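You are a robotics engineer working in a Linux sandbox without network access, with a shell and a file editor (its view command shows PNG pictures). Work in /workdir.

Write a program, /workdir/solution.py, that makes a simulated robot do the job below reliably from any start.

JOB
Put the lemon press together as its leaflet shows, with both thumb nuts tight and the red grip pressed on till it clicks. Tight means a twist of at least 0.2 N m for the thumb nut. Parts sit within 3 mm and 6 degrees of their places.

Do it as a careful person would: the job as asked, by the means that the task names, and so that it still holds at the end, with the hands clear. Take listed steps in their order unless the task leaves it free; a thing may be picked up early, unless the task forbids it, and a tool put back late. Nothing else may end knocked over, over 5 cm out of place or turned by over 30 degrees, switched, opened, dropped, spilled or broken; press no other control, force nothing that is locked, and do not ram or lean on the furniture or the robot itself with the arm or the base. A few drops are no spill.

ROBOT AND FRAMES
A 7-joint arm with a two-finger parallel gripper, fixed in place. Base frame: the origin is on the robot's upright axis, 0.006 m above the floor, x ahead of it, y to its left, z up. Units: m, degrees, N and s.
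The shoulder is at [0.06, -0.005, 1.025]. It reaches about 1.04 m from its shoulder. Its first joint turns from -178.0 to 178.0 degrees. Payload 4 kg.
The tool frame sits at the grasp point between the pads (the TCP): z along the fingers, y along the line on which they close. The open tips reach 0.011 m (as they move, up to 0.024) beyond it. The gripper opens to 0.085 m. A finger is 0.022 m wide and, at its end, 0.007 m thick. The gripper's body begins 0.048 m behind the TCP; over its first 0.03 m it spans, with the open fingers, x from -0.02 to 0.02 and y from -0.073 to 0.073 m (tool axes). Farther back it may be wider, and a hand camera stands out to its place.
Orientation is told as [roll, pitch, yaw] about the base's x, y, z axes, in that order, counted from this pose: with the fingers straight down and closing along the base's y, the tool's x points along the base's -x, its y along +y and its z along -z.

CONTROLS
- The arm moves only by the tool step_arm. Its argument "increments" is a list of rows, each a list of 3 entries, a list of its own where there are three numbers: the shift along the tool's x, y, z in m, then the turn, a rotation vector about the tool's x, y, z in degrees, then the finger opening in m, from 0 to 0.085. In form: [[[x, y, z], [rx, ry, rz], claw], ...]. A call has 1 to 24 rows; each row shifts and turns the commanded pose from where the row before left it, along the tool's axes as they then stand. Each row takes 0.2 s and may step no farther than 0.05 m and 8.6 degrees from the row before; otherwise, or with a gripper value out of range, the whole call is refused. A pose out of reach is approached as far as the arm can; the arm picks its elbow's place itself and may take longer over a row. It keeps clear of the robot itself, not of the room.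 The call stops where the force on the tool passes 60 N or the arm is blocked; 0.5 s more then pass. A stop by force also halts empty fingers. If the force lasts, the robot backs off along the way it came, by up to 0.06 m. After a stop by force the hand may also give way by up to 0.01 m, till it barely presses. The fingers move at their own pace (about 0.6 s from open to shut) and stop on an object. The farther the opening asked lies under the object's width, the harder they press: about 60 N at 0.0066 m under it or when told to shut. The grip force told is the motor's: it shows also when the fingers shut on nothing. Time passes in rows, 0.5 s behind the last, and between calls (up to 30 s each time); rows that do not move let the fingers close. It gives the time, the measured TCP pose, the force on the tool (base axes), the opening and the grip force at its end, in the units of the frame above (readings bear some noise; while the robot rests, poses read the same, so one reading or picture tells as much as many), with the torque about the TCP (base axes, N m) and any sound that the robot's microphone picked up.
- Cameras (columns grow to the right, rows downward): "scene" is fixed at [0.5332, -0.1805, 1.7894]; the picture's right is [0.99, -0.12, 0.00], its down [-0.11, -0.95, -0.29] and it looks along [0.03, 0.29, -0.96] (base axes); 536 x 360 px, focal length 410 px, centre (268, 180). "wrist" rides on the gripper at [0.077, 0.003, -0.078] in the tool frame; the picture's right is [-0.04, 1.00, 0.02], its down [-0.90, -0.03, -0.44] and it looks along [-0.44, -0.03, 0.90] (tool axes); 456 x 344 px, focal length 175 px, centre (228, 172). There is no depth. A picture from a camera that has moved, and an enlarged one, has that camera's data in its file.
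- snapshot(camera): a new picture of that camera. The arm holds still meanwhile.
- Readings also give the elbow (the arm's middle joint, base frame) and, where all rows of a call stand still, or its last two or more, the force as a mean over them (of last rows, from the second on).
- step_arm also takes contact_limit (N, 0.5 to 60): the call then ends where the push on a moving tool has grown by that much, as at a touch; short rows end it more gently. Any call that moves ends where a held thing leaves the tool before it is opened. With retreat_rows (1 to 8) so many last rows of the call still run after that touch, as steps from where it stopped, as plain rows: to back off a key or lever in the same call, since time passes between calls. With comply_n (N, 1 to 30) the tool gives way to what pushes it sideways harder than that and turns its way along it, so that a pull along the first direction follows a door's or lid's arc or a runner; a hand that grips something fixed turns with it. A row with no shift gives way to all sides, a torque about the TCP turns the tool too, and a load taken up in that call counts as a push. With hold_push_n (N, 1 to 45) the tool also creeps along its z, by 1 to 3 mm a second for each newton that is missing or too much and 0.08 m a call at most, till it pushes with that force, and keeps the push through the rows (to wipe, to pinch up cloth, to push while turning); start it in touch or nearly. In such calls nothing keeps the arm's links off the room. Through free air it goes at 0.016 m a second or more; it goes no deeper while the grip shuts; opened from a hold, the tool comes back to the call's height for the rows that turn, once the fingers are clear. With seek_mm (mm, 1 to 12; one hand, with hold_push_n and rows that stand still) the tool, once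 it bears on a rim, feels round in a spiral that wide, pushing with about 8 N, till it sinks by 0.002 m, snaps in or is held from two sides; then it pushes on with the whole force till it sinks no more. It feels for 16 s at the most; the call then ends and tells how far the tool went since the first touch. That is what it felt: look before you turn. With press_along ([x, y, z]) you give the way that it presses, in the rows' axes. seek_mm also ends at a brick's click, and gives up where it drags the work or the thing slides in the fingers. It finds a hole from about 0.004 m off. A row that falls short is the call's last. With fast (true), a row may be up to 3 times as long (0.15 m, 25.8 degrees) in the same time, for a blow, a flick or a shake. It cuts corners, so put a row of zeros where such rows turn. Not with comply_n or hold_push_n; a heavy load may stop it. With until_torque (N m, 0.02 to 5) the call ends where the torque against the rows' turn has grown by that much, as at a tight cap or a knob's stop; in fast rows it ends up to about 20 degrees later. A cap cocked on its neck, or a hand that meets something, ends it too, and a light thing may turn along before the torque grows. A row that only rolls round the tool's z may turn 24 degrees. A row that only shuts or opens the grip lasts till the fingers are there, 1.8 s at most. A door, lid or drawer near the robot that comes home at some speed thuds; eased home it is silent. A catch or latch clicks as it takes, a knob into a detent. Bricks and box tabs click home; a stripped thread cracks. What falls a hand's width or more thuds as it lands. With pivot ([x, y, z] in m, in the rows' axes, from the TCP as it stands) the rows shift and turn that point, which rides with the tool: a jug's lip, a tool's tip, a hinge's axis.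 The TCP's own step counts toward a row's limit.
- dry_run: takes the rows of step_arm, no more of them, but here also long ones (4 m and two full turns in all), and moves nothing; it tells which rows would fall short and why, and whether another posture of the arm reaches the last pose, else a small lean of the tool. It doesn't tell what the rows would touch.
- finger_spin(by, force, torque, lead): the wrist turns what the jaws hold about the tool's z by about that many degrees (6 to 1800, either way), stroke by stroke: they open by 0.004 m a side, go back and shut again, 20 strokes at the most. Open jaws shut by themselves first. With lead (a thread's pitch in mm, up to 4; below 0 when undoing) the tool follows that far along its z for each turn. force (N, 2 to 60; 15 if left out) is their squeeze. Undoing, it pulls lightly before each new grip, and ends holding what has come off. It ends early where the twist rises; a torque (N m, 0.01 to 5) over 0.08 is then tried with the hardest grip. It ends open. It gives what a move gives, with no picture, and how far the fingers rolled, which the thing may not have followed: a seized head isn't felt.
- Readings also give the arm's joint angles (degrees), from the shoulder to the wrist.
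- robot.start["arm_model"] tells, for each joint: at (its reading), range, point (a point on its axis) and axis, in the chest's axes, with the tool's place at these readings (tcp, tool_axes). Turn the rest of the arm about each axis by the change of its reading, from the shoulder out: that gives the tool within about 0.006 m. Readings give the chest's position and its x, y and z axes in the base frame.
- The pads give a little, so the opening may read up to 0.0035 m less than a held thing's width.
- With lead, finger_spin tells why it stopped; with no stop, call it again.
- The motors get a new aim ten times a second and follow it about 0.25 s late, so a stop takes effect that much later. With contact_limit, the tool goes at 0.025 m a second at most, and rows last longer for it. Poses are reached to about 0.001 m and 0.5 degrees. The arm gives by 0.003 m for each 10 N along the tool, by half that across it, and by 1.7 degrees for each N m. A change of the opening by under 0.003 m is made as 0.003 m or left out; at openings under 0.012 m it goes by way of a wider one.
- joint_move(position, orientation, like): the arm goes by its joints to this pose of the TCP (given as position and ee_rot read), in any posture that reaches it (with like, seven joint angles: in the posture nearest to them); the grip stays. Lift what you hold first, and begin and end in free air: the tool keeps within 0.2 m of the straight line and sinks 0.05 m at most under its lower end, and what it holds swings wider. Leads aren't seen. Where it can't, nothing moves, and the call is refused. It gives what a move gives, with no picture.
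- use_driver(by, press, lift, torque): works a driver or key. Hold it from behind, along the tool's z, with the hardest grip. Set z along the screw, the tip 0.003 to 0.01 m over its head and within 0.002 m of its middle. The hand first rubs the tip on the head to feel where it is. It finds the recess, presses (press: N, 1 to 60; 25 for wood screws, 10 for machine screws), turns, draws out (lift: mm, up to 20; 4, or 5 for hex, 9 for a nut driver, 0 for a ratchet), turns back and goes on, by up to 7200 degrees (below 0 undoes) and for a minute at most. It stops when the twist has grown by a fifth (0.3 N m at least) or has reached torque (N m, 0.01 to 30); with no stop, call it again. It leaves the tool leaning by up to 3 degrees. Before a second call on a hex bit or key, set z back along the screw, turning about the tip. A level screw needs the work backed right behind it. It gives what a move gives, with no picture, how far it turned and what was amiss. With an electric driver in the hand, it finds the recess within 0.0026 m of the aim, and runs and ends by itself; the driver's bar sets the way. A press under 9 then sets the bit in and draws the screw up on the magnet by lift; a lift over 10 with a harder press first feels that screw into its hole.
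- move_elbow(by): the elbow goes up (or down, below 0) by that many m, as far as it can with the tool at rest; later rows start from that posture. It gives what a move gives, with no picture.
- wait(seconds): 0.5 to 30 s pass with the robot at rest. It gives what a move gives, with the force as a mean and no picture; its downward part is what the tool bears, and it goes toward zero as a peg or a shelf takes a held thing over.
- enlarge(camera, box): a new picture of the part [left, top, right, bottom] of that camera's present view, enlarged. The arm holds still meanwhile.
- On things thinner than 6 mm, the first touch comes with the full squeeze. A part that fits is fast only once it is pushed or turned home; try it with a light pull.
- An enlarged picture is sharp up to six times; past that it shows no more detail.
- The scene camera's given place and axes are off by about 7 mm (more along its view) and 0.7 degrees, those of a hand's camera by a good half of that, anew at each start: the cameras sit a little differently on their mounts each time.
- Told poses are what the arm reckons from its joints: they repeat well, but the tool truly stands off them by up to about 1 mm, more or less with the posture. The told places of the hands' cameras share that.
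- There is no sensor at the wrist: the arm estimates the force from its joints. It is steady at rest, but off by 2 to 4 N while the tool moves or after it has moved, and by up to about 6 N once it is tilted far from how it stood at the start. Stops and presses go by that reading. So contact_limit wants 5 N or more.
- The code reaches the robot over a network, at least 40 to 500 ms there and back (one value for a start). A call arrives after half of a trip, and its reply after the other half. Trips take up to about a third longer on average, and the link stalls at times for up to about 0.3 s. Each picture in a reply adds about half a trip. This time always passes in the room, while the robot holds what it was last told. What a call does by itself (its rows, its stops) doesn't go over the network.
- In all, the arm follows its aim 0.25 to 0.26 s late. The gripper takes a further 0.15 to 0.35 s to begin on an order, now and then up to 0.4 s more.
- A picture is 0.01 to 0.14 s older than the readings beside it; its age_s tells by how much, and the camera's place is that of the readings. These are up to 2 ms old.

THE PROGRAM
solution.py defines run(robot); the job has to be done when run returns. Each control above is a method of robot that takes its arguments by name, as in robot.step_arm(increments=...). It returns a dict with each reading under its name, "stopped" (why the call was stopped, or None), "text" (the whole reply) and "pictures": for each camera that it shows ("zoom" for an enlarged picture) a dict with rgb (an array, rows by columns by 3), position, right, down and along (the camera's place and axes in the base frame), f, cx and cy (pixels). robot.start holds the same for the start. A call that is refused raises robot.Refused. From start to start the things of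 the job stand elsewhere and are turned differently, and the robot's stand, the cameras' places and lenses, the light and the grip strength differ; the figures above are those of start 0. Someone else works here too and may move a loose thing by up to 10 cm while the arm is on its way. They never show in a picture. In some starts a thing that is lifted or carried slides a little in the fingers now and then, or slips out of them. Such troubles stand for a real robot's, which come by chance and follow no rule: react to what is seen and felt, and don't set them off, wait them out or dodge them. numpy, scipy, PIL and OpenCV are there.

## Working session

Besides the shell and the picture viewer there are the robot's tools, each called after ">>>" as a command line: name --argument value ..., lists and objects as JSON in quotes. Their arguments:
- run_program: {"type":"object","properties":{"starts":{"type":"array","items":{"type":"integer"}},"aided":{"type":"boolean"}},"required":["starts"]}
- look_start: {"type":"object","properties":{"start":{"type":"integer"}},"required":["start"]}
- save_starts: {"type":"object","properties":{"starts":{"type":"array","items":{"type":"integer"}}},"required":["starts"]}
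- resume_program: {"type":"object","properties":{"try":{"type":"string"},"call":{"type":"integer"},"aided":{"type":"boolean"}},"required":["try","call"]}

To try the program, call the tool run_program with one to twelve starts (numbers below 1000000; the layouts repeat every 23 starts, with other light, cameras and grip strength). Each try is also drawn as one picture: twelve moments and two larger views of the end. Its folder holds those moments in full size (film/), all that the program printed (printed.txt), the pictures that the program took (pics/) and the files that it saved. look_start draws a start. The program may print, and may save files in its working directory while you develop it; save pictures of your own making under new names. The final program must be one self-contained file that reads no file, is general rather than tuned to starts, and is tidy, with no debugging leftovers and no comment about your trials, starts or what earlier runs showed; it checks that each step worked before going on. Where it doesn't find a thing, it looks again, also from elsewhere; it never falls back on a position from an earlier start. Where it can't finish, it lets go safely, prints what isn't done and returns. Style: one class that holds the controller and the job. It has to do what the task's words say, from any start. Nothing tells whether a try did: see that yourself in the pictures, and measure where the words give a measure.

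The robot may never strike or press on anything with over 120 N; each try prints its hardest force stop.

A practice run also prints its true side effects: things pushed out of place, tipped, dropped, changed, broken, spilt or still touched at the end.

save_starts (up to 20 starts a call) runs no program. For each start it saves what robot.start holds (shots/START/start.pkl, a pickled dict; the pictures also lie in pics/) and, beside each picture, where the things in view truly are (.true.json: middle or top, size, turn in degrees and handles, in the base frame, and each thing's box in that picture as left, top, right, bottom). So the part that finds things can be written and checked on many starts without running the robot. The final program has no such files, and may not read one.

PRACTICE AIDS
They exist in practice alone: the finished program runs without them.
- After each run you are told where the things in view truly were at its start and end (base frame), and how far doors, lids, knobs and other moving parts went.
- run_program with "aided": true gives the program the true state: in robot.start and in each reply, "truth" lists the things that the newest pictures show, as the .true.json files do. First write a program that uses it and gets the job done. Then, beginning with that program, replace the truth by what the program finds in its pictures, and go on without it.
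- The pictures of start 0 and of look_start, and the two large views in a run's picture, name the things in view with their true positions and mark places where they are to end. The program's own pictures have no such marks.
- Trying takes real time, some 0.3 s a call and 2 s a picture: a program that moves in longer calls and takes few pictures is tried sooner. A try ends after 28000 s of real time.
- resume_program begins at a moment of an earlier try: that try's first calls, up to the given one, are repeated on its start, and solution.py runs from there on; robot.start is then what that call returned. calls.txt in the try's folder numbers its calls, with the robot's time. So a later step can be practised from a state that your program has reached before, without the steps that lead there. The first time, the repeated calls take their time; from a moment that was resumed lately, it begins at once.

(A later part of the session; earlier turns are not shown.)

```bash
cd /workdir && ls -la . src tools runs && wc -l src/*.py dev_*.py && cat src/00_head.py src/10_shapes.py src/15_parts.py
```

```text
.:
total 60
drwxr-xr-x  8 agent agent 4096 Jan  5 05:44 .
drwxr-xr-x 22 root  root  4096 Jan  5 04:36 ..
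-rw-r--r--  1 agent agent 1738 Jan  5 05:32 dev_aided.py
-rw-r--r--  1 agent agent 3456 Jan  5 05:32 dev_log.py
-rw-r--r--  1 agent agent 1056 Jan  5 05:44 dev_reach.py
-rw-r--r--  1 agent agent  975 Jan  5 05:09 dev_survey.py
-rw-r--r--  1 agent agent 3013 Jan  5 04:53 lib0.py
drwxr-xr-x  2 agent agent 4096 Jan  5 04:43 pics
drwxr-xr-x 23 agent agent 4096 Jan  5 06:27 runs
drwxr-xr-x 34 agent agent 4096 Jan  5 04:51 shots
-rw-r--r--  1 agent agent  608 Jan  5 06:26 solution.py
drwxr-xr-x  2 agent agent 4096 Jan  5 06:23 src
drwxr-xr-x  3 agent agent 4096 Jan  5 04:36 start0
drwxr-xr-x  2 agent agent 4096 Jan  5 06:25 tools

runs:
total 92
drwxr-xr-x 23 agent agent 4096 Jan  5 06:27 .
drwxr-xr-x  8 agent agent 4096 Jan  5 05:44 ..
drwxr-xr-x  4 agent agent 4096 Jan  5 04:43 002_start4
drwxr-xr-x  4 agent agent 4096 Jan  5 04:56 004_start0
drwxr-xr-x  4 agent agent 4096 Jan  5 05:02 005_start0
drwxr-xr-x  4 agent agent 4096 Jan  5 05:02 005_start2
drwxr-xr-x  4 agent agent 4096 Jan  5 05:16 006_start24
drwxr-xr-x  4 agent agent 4096 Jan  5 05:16 007_start0
drwxr-xr-x  4 agent agent 4096 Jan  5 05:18 007_start10
drwxr-xr-x  4 agent agent 4096 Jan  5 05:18 007_start11
drwxr-xr-x  4 agent agent 4096 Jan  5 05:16 007_start2
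drwxr-xr-x  4 agent agent 4096 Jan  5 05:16 007_start3
drwxr-xr-x  4 agent agent 4096 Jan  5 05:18 007_start4
drwxr-xr-x  4 agent agent 4096 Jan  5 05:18 007_start5
drwxr-xr-x  4 agent agent 4096 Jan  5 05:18 007_start6
drwxr-xr-x  4 agent agent 4096 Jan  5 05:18 007_start7
drwxr-xr-x  4 agent agent 4096 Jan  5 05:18 007_start8
drwxr-xr-x  4 agent agent 4096 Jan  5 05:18 007_start9
drwxr-xr-x  4 agent agent 4096 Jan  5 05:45 008_start0
drwxr-xr-x  4 agent agent 4096 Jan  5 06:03 009_start0
drwxr-xr-x  4 agent agent 4096 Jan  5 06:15 009_start3
drwxr-xr-x  4 agent agent 4096 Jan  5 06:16 009_start7
drwxr-xr-x  4 agent agent 4096 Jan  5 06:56 010_start3

src:
total 84
drwxr-xr-x 2 agent agent  4096 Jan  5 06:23 .
drwxr-xr-x 8 agent agent  4096 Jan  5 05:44 ..
-rw-r--r-- 1 agent agent  2352 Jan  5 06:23 00_head.py
-rw-r--r-- 1 agent agent  7112 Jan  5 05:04 10_shapes.py
-rw-r--r-- 1 agent agent  6295 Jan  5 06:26 15_parts.py
-rw-r--r-- 1 agent agent  8153 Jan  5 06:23 20_vision.py
-rw-r--r-- 1 agent agent  6061 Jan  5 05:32 22_calibrate.py
-rw-r--r-- 1 agent agent  8327 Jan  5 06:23 24_search.py
-rw-r--r-- 1 agent agent  5952 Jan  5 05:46 30_hand.py
-rw-r--r-- 1 agent agent  7426 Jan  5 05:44 50_arm.py
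-rw-r--r-- 1 agent agent 11529 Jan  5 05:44 60_work.py

tools:
total 88
drwxr-xr-x 2 agent agent 4096 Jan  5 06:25 .
drwxr-xr-x 8 agent agent 4096 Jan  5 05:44 ..
-rwxr-xr-x 1 agent agent  264 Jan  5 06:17 L.sh
-rw-r--r-- 1 agent agent 3551 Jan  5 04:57 ba0.py
-rw-r--r-- 1 agent agent 5815 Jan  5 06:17 common.py
-rw-r--r-- 1 agent agent  816 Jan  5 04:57 lg.py
-rw-r--r-- 1 agent agent  595 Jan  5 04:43 mos.py
-rw-r--r-- 1 agent agent 1069 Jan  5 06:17 moves.py
-rw-r--r-- 1 agent agent 2534 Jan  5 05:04 sf1.py
-rw-r--r-- 1 agent agent 2446 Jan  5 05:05 sf2.py
-rw-r--r-- 1 agent agent 2165 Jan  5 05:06 sf3.py
-rw-r--r-- 1 agent agent 3533 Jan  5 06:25 sf4.py
-rw-r--r-- 1 agent agent 1127 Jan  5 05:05 sfc.py
-rw-r--r-- 1 agent agent  670 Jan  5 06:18 stat.py
-rw-r--r-- 1 agent agent 1045 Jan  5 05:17 t_cal.py
-rw-r--r-- 1 agent agent 1408 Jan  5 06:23 t_det.py
-rw-r--r-- 1 agent agent  617 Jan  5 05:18 t_fit.py
-rw-r--r-- 1 agent agent  791 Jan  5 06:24 t_grip.py
-rw-r--r-- 1 agent agent  743 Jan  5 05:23 t_leaf.py
-rw-r--r-- 1 agent agent 1034 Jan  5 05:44 t_plan.py
-rw-r--r-- 1 agent agent  480 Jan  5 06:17 v.py
   91 src/00_head.py
  155 src/10_shapes.py
  141 src/15_parts.py
  176 src/20_vision.py
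  121 src/22_calibrate.py
  178 src/24_search.py
  145 src/30_hand.py
  163 src/50_arm.py
  247 src/60_work.py
   26 dev_aided.py
   51 dev_log.py
   17 dev_reach.py
   20 dev_survey.py
 1531 total
"""Assembles the lemon press in the order of its leaflet.

The hand camera is calibrated on a first survey of the table. Every part is
then found and measured by fitting the edges of its model to the pictures: on
the table, in the fingers, and once more in its seat.
"""
import colorsys
import functools
import itertools
from types import SimpleNamespace

import cv2
import numpy as np
from scipy.linalg import eigvalsh
from scipy.sparse import coo_matrix
from scipy.sparse.csgraph import connected_components
from scipy.spatial import cKDTree
from scipy.spatial.transform import Rotation

MM = 0.001
UP = np.array([0.0, 0.0, 1.0])
LEVEL = np.array([1.0, 1.0, 0.0])
WORK_HEIGHTS = (0.66, 1.05)


# ---------------------------------------------------------------- geometry

def unit(v):
    return v / (np.linalg.norm(v, axis=-1, keepdims=True) + 1e-12)


def wrap(degrees, period=360.0):
    return (degrees + period / 2) % period - period / 2


def turn(axis, degrees):
    """Rotation matrix about the axis 'x', 'y' or 'z'."""
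    i, j = {"x": (1, 2), "y": (2, 0), "z": (0, 1)}[axis]
    cos, sin = np.cos(np.radians(degrees)), np.sin(np.radians(degrees))
    axes = np.eye(3)
    axes[i, i], axes[i, j], axes[j, i], axes[j, j] = cos, -sin, sin, cos
    return axes


def spin(vector):
    """Rotation matrix of a rotation vector in radians."""
    return Rotation.from_rotvec(vector).as_matrix()


def rotvec(axes):
    return Rotation.from_matrix(axes).as_rotvec()


def swing(a, b):
    """Rotation vector of the shortest turn of direction a onto b."""
    axis = np.cross(a, b)
    size = np.linalg.norm(axis)
    if size < 1e-9:
        axis = np.cross(a, np.roll(a, 1))
    return unit(axis) * np.arctan2(size, np.dot(a, b))


def frame(position=(0, 0, 0), axes=None):
    pose = np.eye(4)
    pose[:3, 3] = position
    if axes is not None:
        pose[:3, :3] = axes
    return pose


def inverse(pose):
    return frame(-pose[:3, 3] @ pose[:3, :3], pose[:3, :3].T)


def shifted(pose, by):
    return frame(pose[:3, 3] + by, pose[:3, :3])


def apply(pose, points):
    return np.asarray(points) @ pose[:3, :3].T + pose[:3, 3]


def lean(pose):
    """Degrees by which a pose's z axis stands off the vertical."""
    return np.degrees(np.arccos(np.clip(pose[2, 2], -1, 1)))


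def bearing(v):
    return np.degrees(np.arctan2(v[1], v[0]))


# ------------------------------------------------------------------ shapes

def arc(x, y, radius, start=0.0, end=360.0):
    """Points of an arc in mm; a falling angle makes the rim of a hole."""
    angles = np.radians(np.linspace(start, end, 40))
    return np.c_[x + radius * np.cos(angles), y + radius * np.sin(angles)]


def turned(profile, x=0.0, outline=1.0):
    """Solid of revolution about an upright axis at x.

    The profile lists (radius, height, mark) in mm, outward along the foot and
    then up. The mark tells how clearly that rim shows as a line, and outline
    the same for the solid's silhouette.
    """
    profile = np.array(profile, float)
    corners, centre = profile[:, :2] * MM, np.array([x * MM, 0, 0])
    sides = np.roll(corners, -1, 0) - corners
    normals = unit(sides[:, ::-1] * [1, -1])

    def round_axis(radius, spacing, least):
        count = max(least, int(2 * np.pi * radius / spacing))
        angles = np.arange(count) * 2 * np.pi / count
        return np.c_[np.cos(angles), np.sin(angles), np.zeros(count)]

    rims, flanks, skin = [], [], []
    for i, (radius, height) in enumerate(corners):
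        if radius > 0:
            out = round_axis(radius, 2.5 * MM, 24)
            faces = [out * n[0] + UP * n[1] for n in normals[[i - 1, i]]]
            rims.append(np.c_[
                centre + out * radius + UP * height, np.cross(UP, out),
                faces[0], faces[1],
                np.tile([profile[i, 2], outline], (len(out), 1))])
        length = np.linalg.norm(sides[i])
        if radius + abs(sides[i, 0]) == 0:
            continue
        count = int(np.ceil(length / (3 * MM)))
        for share in (np.arange(count) + 0.5) / count:
            r, z = corners[i] + share * sides[i]
            flanks.append([centre[0], 0, z, r, *normals[i], outline])
            out = round_axis(r, 5 * MM, 6)
            skin.append(np.c_[centre + out * r + UP * z,
                              out * normals[i, 0] + UP * normals[i, 1]])

    def hides(points, eye):
        """Which points have a face of the solid between them and the eye."""
        start = (points - centre)[:, None]
        ray = (eye - points)[:, None]
        nr, nz = normals.T
        level = (corners * normals).sum(1) - nz * start[..., 2]
        slope = -nz * ray[..., 2]
        a = nr ** 2 * (ray[..., :2] ** 2).sum(-1) - slope ** 2 + 1e-18
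        b = nr ** 2 * (start * ray)[..., :2].sum(-1) - level * slope
        c = nr ** 2 * (start[..., :2] ** 2).sum(-1) - level ** 2
        square = b * b - a * c
        root = np.sqrt(np.maximum(square, 0))
        hidden = np.zeros(len(points), bool)
        for t in ((root - b) / a, (-root - b) / a):
            hit = start + t[..., None] * ray
            dr = np.hypot(hit[..., 0], hit[..., 1]) - corners[:, 0]
            dz = hit[..., 2] - corners[:, 1]
            along = (dr * sides[:, 0] + dz * sides[:, 1]) / (sides ** 2).sum(1)
            hidden |= ((t > 0) & (t < 1) & (along >= 0) & (along <= 1)
                       & (abs(dr * nr + dz * nz) < 1e-6)).any(1)
        return hidden

    return SimpleNamespace(rims=np.vstack(rims), flanks=np.array(flanks),
                           skin=np.vstack(skin), hides=hides)


def plate(loops, low, high):
    """Flat solid between two heights; its loops have it on their left."""
    rims, skin = [], []
    for loop in loops:
        loop = np.vstack([loop, loop[:1]])
        run = np.r_[0, np.cumsum(np.linalg.norm(np.diff(loop, axis=0), axis=1))]
        marks = np.linspace(0, run[-1], max(20, int(run[-1] / 3)), False)
        before, at, after = (
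            np.c_[np.interp((marks + d) % run[-1], run, loop[:, 0]),
                  np.interp((marks + d) % run[-1], run, loop[:, 1]),
                  0 * marks] * MM for d in (-0.5, 0, 0.5))
        along = unit(after - before)
        out = np.cross(along, UP)
        for height, side, mark in ((low, -1, 0.0), (high, 1, 1.0)):
            rims.append(np.c_[
                at + UP * height * MM, along, out,
                np.tile([0, 0, side, mark, 0.6 + 0.4 * mark], (len(at), 1))])
            skin.append(np.c_[at + UP * (height - side) * MM, out][::2])
    reach, fine = np.abs(np.vstack(loops)).max() + 1, 5
    size = int(2 * reach * fine)
    face = cv2.fillPoly(
        np.zeros((size, size), np.uint8),
        [np.round((loop + reach) * fine).astype(np.int32) for loop in loops], 1)
    rows, columns = np.nonzero(face[::4 * fine, ::4 * fine])
    skin.append(np.c_[(np.c_[columns, rows] * 4 - reach) * MM,
                      np.tile([high * MM, 0, 0, 1], (len(rows), 1))])

    def hides(points, eye):
        ray = eye - points
        levels = np.linspace(low + 1, high, 4)[:, None] * MM
        t = (levels - points[:, 2]) / (ray[:, 2] + 1e-12)
        hit = (points + t[..., None] * ray)[..., :2] / MM
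        cell = np.clip(np.round((hit + reach) * fine), 0, size - 1).astype(int)
        inside = face[cell[..., 1], cell[..., 0]] > 0
        return (inside & (t > 0) & (t < 1)).any(0)

    return SimpleNamespace(rims=np.vstack(rims), flanks=np.zeros((0, 7)),
                           skin=np.vstack(skin), hides=hides)


def joined(*solids):
    return SimpleNamespace(
        rims=np.vstack([s.rims for s in solids]),
        flanks=np.vstack([s.flanks for s in solids]),
        skin=np.vstack([s.skin for s in solids]),
        hides=lambda points, eye: np.any(
            [s.hides(points, eye) for s in solids], axis=0))


def bar(span, width, boss, bore, hole, height):
    """Bar with a round boss in the middle and a hole for each rod."""
    neck = np.degrees(np.arcsin(width / boss))
    half = np.vstack([arc(span, 0, width, -90, 90),
                      arc(0, 0, boss, neck, 180 - neck)])
    holes = [arc(x, 0, radius, 360, 0)
             for x, radius in ((0, bore), (span, hole), (-span, hole))]
    return plate([np.vstack([half, -half])] + holes, 0, height)


def edges_seen(solid, eye):
    """Points, directions and weights of the lines that an eye sees."""
    rims = solid.rims
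    sight = eye - rims[:, :3]
    first = (sight * rims[:, 6:9]).sum(1) > 0
    second = (sight * rims[:, 9:12]).sum(1) > 0
    weight = np.where(first != second, rims[:, 12:].max(1), rims[:, 12] * first)
    lines = [np.c_[rims[:, :6], unit(rims[:, 6:9] + rims[:, 9:12]), weight]]
    centre = solid.flanks[:, :3]
    radius, nr, nz, mark = solid.flanks[:, 3:].T[:, :, None]
    sight = eye - centre
    cos = (nr * radius - nz * sight[:, 2:]) / (
        nr * np.linalg.norm(sight[:, :2], axis=1, keepdims=True) + 1e-12)
    for side in (-1, 1):
        angle = (np.arctan2(sight[:, 1:2], sight[:, :1])
                 + side * np.arccos(np.clip(cos, -1, 1)))
        out = np.c_[np.cos(angle), np.sin(angle), 0 * angle]
        lines.append(np.c_[centre + out * radius, UP * nr - out * nz,
                           out * nr + UP * nz, mark * (abs(cos) < 0.95)])
    lines = np.vstack(lines)
    lines = lines[lines[:, 9] > 0]
    lines = lines[~solid.hides(lines[:, :3] + 0.2 * MM * lines[:, 6:9], eye)]
    return lines[:, :3], lines[:, 3:6], lines[:, 9]


# ------------------------------------------------------------------- parts
# Lengths are those of the drawing in mm; the real parts share one scale.

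ROD_X, ROD_TOP = 68.0, 191.0


def rod(x, foot):
    return turned([(0, foot, 0), (3.75, foot, 0), (3.75, 177.9, 0),
                   (3.93, 178, 1), (3.93, 188, 0), (2.85, ROD_TOP, 1),
                   (0, ROD_TOP, 0)], x)


def base_plate():
    corners = [arc(x * 65.8, y * 26, 28.5, 90 * i, 90 * i + 90)
               for i, (x, y) in enumerate([(1, 1), (-1, 1), (-1, -1), (1, -1)])]
    ring = turned([(26.1, 18, 0.4), (30.7, 18, 0.4), (30.7, 23, 0.6),
                   (27.5, 23, 0.6)], outline=0.6)
    return joined(plate([np.vstack(corners)], 3, 16.3), ring)


def sleeve(radius, height, outline):
    return turned([(5.4, 0, 0.5), (radius, 0, outline), (radius, height, 1),
                   (5.4, height, 0.5), (4.35, height - 1.15, 1),
                   (4.35, 1.15, 1)], outline=outline)


def thumb_nut():
    angles = np.radians(np.arange(0, 360, 5.0))
    lobes = (14.39 + 0.62 * np.cos(6 * angles)) * [np.cos(angles), np.sin(angles)]
    hole = 4.56 * np.c_[np.cos(angles), -np.sin(angles)][::12]
    collar = turned([(4, 0, 0), (9, 0, 0.5), (9, 5, 0), (4, 5, 0)], outline=0)
    return joined(plate([lobes.T, hole], 5, 16), collar)


def kind(solid, height, colour, **more):
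    return SimpleNamespace(**{
        "solid": solid, "height": height * MM, "colour": colour, "count": 1,
        "period": 0, "rough": 0.2 * MM, "least_lean": 2, **more})


# hue and its spread in degrees, least and most saturation, most lightness
COLOURS = {"yellow": (48, 12, 0.4, 1, 9), "orange": (28, 8, 0.65, 1, 9),
           "red": (2, 8, 0.55, 1, 9), "brass": (40, 12, 0.5, 1, 9),
           "black": (0, 180, 0, 0.42, 0.62), "steel": (0, 180, 0, 0.6, 9),
           "white": (0, 180, 0, 0.4, 9)}
KINDS = {
    "base": kind(joined(base_plate(), rod(-ROD_X, 18), rod(ROD_X, 18)),
                 ROD_TOP, "yellow", period=180),
    "steel beaker": kind(
        turned([(0, 0, 0), (24.9, 0, 0.2), (27.35, 50.3, 1), (26, 50.3, 1),
                (23.4, 1.7, 0.3), (0, 1.7, 0)], outline=0.2), 52, "steel"),
    "short sleeve": kind(sleeve(9.35, 60, 1), 60, "black", count=2),
    "ring bridge": kind(bar(ROD_X, 14, 38, 26, 4.55, 7.8), 8, "yellow",
                        period=180),
    "pip strainer": kind(
        turned([(0, 0, 0), (25, 0, 1), (25, 6, 0), (38.15, 6, 1),
                (39.15, 24, 1), (36.7, 24, 0.5), (35.2, 9.9, 0.2),
                (4, 9.9, 0.3), (4, 18.1, 0.3), (1.7, 21, 0.3), (0, 21, 0)]),
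        24, "white"),
    "reamer cone": kind(
        turned([(0, 0, 0), (22.2, 0, 1), (21.9, 8.2, 0), (21, 16.4, 0),
                (18.8, 24.6, 0), (12.7, 31.7, 0), (5.1, 35.8, 0),
                (0, 37.6, 0)]), 37.6, "orange", rough=0.5 * MM, least_lean=10),
    "domed plunger": kind(
        turned([(0, 0, 0), (33.6, 0, 0.2), (33.6, 25.8, 1), (19.1, 43.5, 0),
                (5.95, 45.2, 0.5), (5.95, 107.8, 1), (4.8, 109.1, 1),
                (3, 109.1, 0.3), (3, 117.5, 1), (1.4, 120, 1), (0, 120, 0)],
               outline=0.5), 120, "steel"),
    "long sleeve": kind(sleeve(8, 82, 0.25), 82, "steel", count=2),
    "crossbar": kind(bar(ROD_X, 11.7, 18.75, 10.3, 4.65, 9.7), 10, "black",
                     period=180),
    "guide bush": kind(
        turned([(6.55, 0, 0.5), (9.5, 0, 0.5), (9.5, 10, 0), (14, 10, 1),
                (14, 20, 1), (7, 20, 0.5), (6.55, 19.4, 1)]), 20, "brass"),
    "thumb nut": kind(thumb_nut(), 16, "black", count=2, period=60),
    "palm grip": kind(
        turned([(0, 0, 0), (10.8, 0, 0), (18.8, 8, 0), (21.1, 13, 0),
                (21.1, 19, 0), (20.3, 23.8, 0), (15.8, 27.9, 0), (8, 29.3, 0),
                (0, 30, 0)]), 30, "red", rough=0.3 * MM, least_lean=12),
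}


def hold(width, height, bite, **more):
    """How a part is held: its width there, and the point of its axis that
    lies by bite behind the finger tips. It may be let go by one of its drops
    above its seat, where a rod, peg or stem already guides it."""
    return SimpleNamespace(**{
        "width": width * MM, "height": height * MM, "bite": bite * MM,
        "pitches": range(-40, 51, 10), "squeeze": 7 * MM, "drops": (0,), **more})


ANY_PITCH = range(-50, 81, 10)
HOLDS = {
    "steel beaker": hold(53.6, 46, 9, squeeze=4 * MM),
    "short sleeve": hold(18.7, 51, 8, pitches=ANY_PITCH, drops=(0, 30, 66)),
    "ring bridge": hold(76, 4, 3.5, pitches=range(-20, 31, 10)),
    "pip strainer": hold(78.2, 21, 9, squeeze=4 * MM),
    "reamer cone": hold(44, 9, 4, drops=(0, 3, 6)),
    "domed plunger": hold(11.9, 88, 14, pitches=ANY_PITCH),
    "long sleeve": hold(16, 70, 11, pitches=ANY_PITCH),
    "crossbar": hold(37.8, 5, 4, pitches=range(-20, 31, 10)),
    "guide bush": hold(28, 16, 3.5, drops=(0, 2, 4, 6)),
    "thumb nut": hold(28, 11, 6, pitches=(0,)),
    "palm grip": hold(42, 16, 8)}


def step(name, side, foot, entry, guide=None, level=0.0):
    """A step of the leaflet: the part's foot meets its guide (a rod, unless
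    one is named) at the height entry and comes to rest at the height foot.
    The guide is measured from its own height level up."""
    return SimpleNamespace(name=name, x=side * ROD_X * MM, foot=foot * MM,
                           entry=entry * MM, guide=guide, level=level * MM)


STEPS = [
    step("short sleeve", -1, 18, ROD_TOP),
    step("short sleeve", 1, 18, ROD_TOP),
    step("steel beaker", 0, 18, 23, "base"),
    step("ring bridge", 0, 78, ROD_TOP),
    step("pip strainer", 0, 80, 86, "ring bridge"),
    step("reamer cone", 0, 90, 101, "pip strainer"),
    step("domed plunger", 0, 90, 104, "pip strainer"),
    step("long sleeve", -1, 86, ROD_TOP),
    step("long sleeve", 1, 86, ROD_TOP),
    step("crossbar", 0, 168, ROD_TOP),
    step("guide bush", 0, 168, 210, "domed plunger", 95),
    step("thumb nut", -1, 178, ROD_TOP),
    step("thumb nut", 1, 178, ROD_TOP),
    step("palm grip", 0, 199, 210, "domed plunger", 95)]
ROD_TIP = rod(0, 172)


def make_thing(name, pose, scale):
    return SimpleNamespace(name=name, solid=KINDS[name].solid, pose=pose,
                           scale=scale, rough=KINDS[name].rough)


def altered(thing, **changes):
    return SimpleNamespace(**{**vars(thing), **changes})
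```

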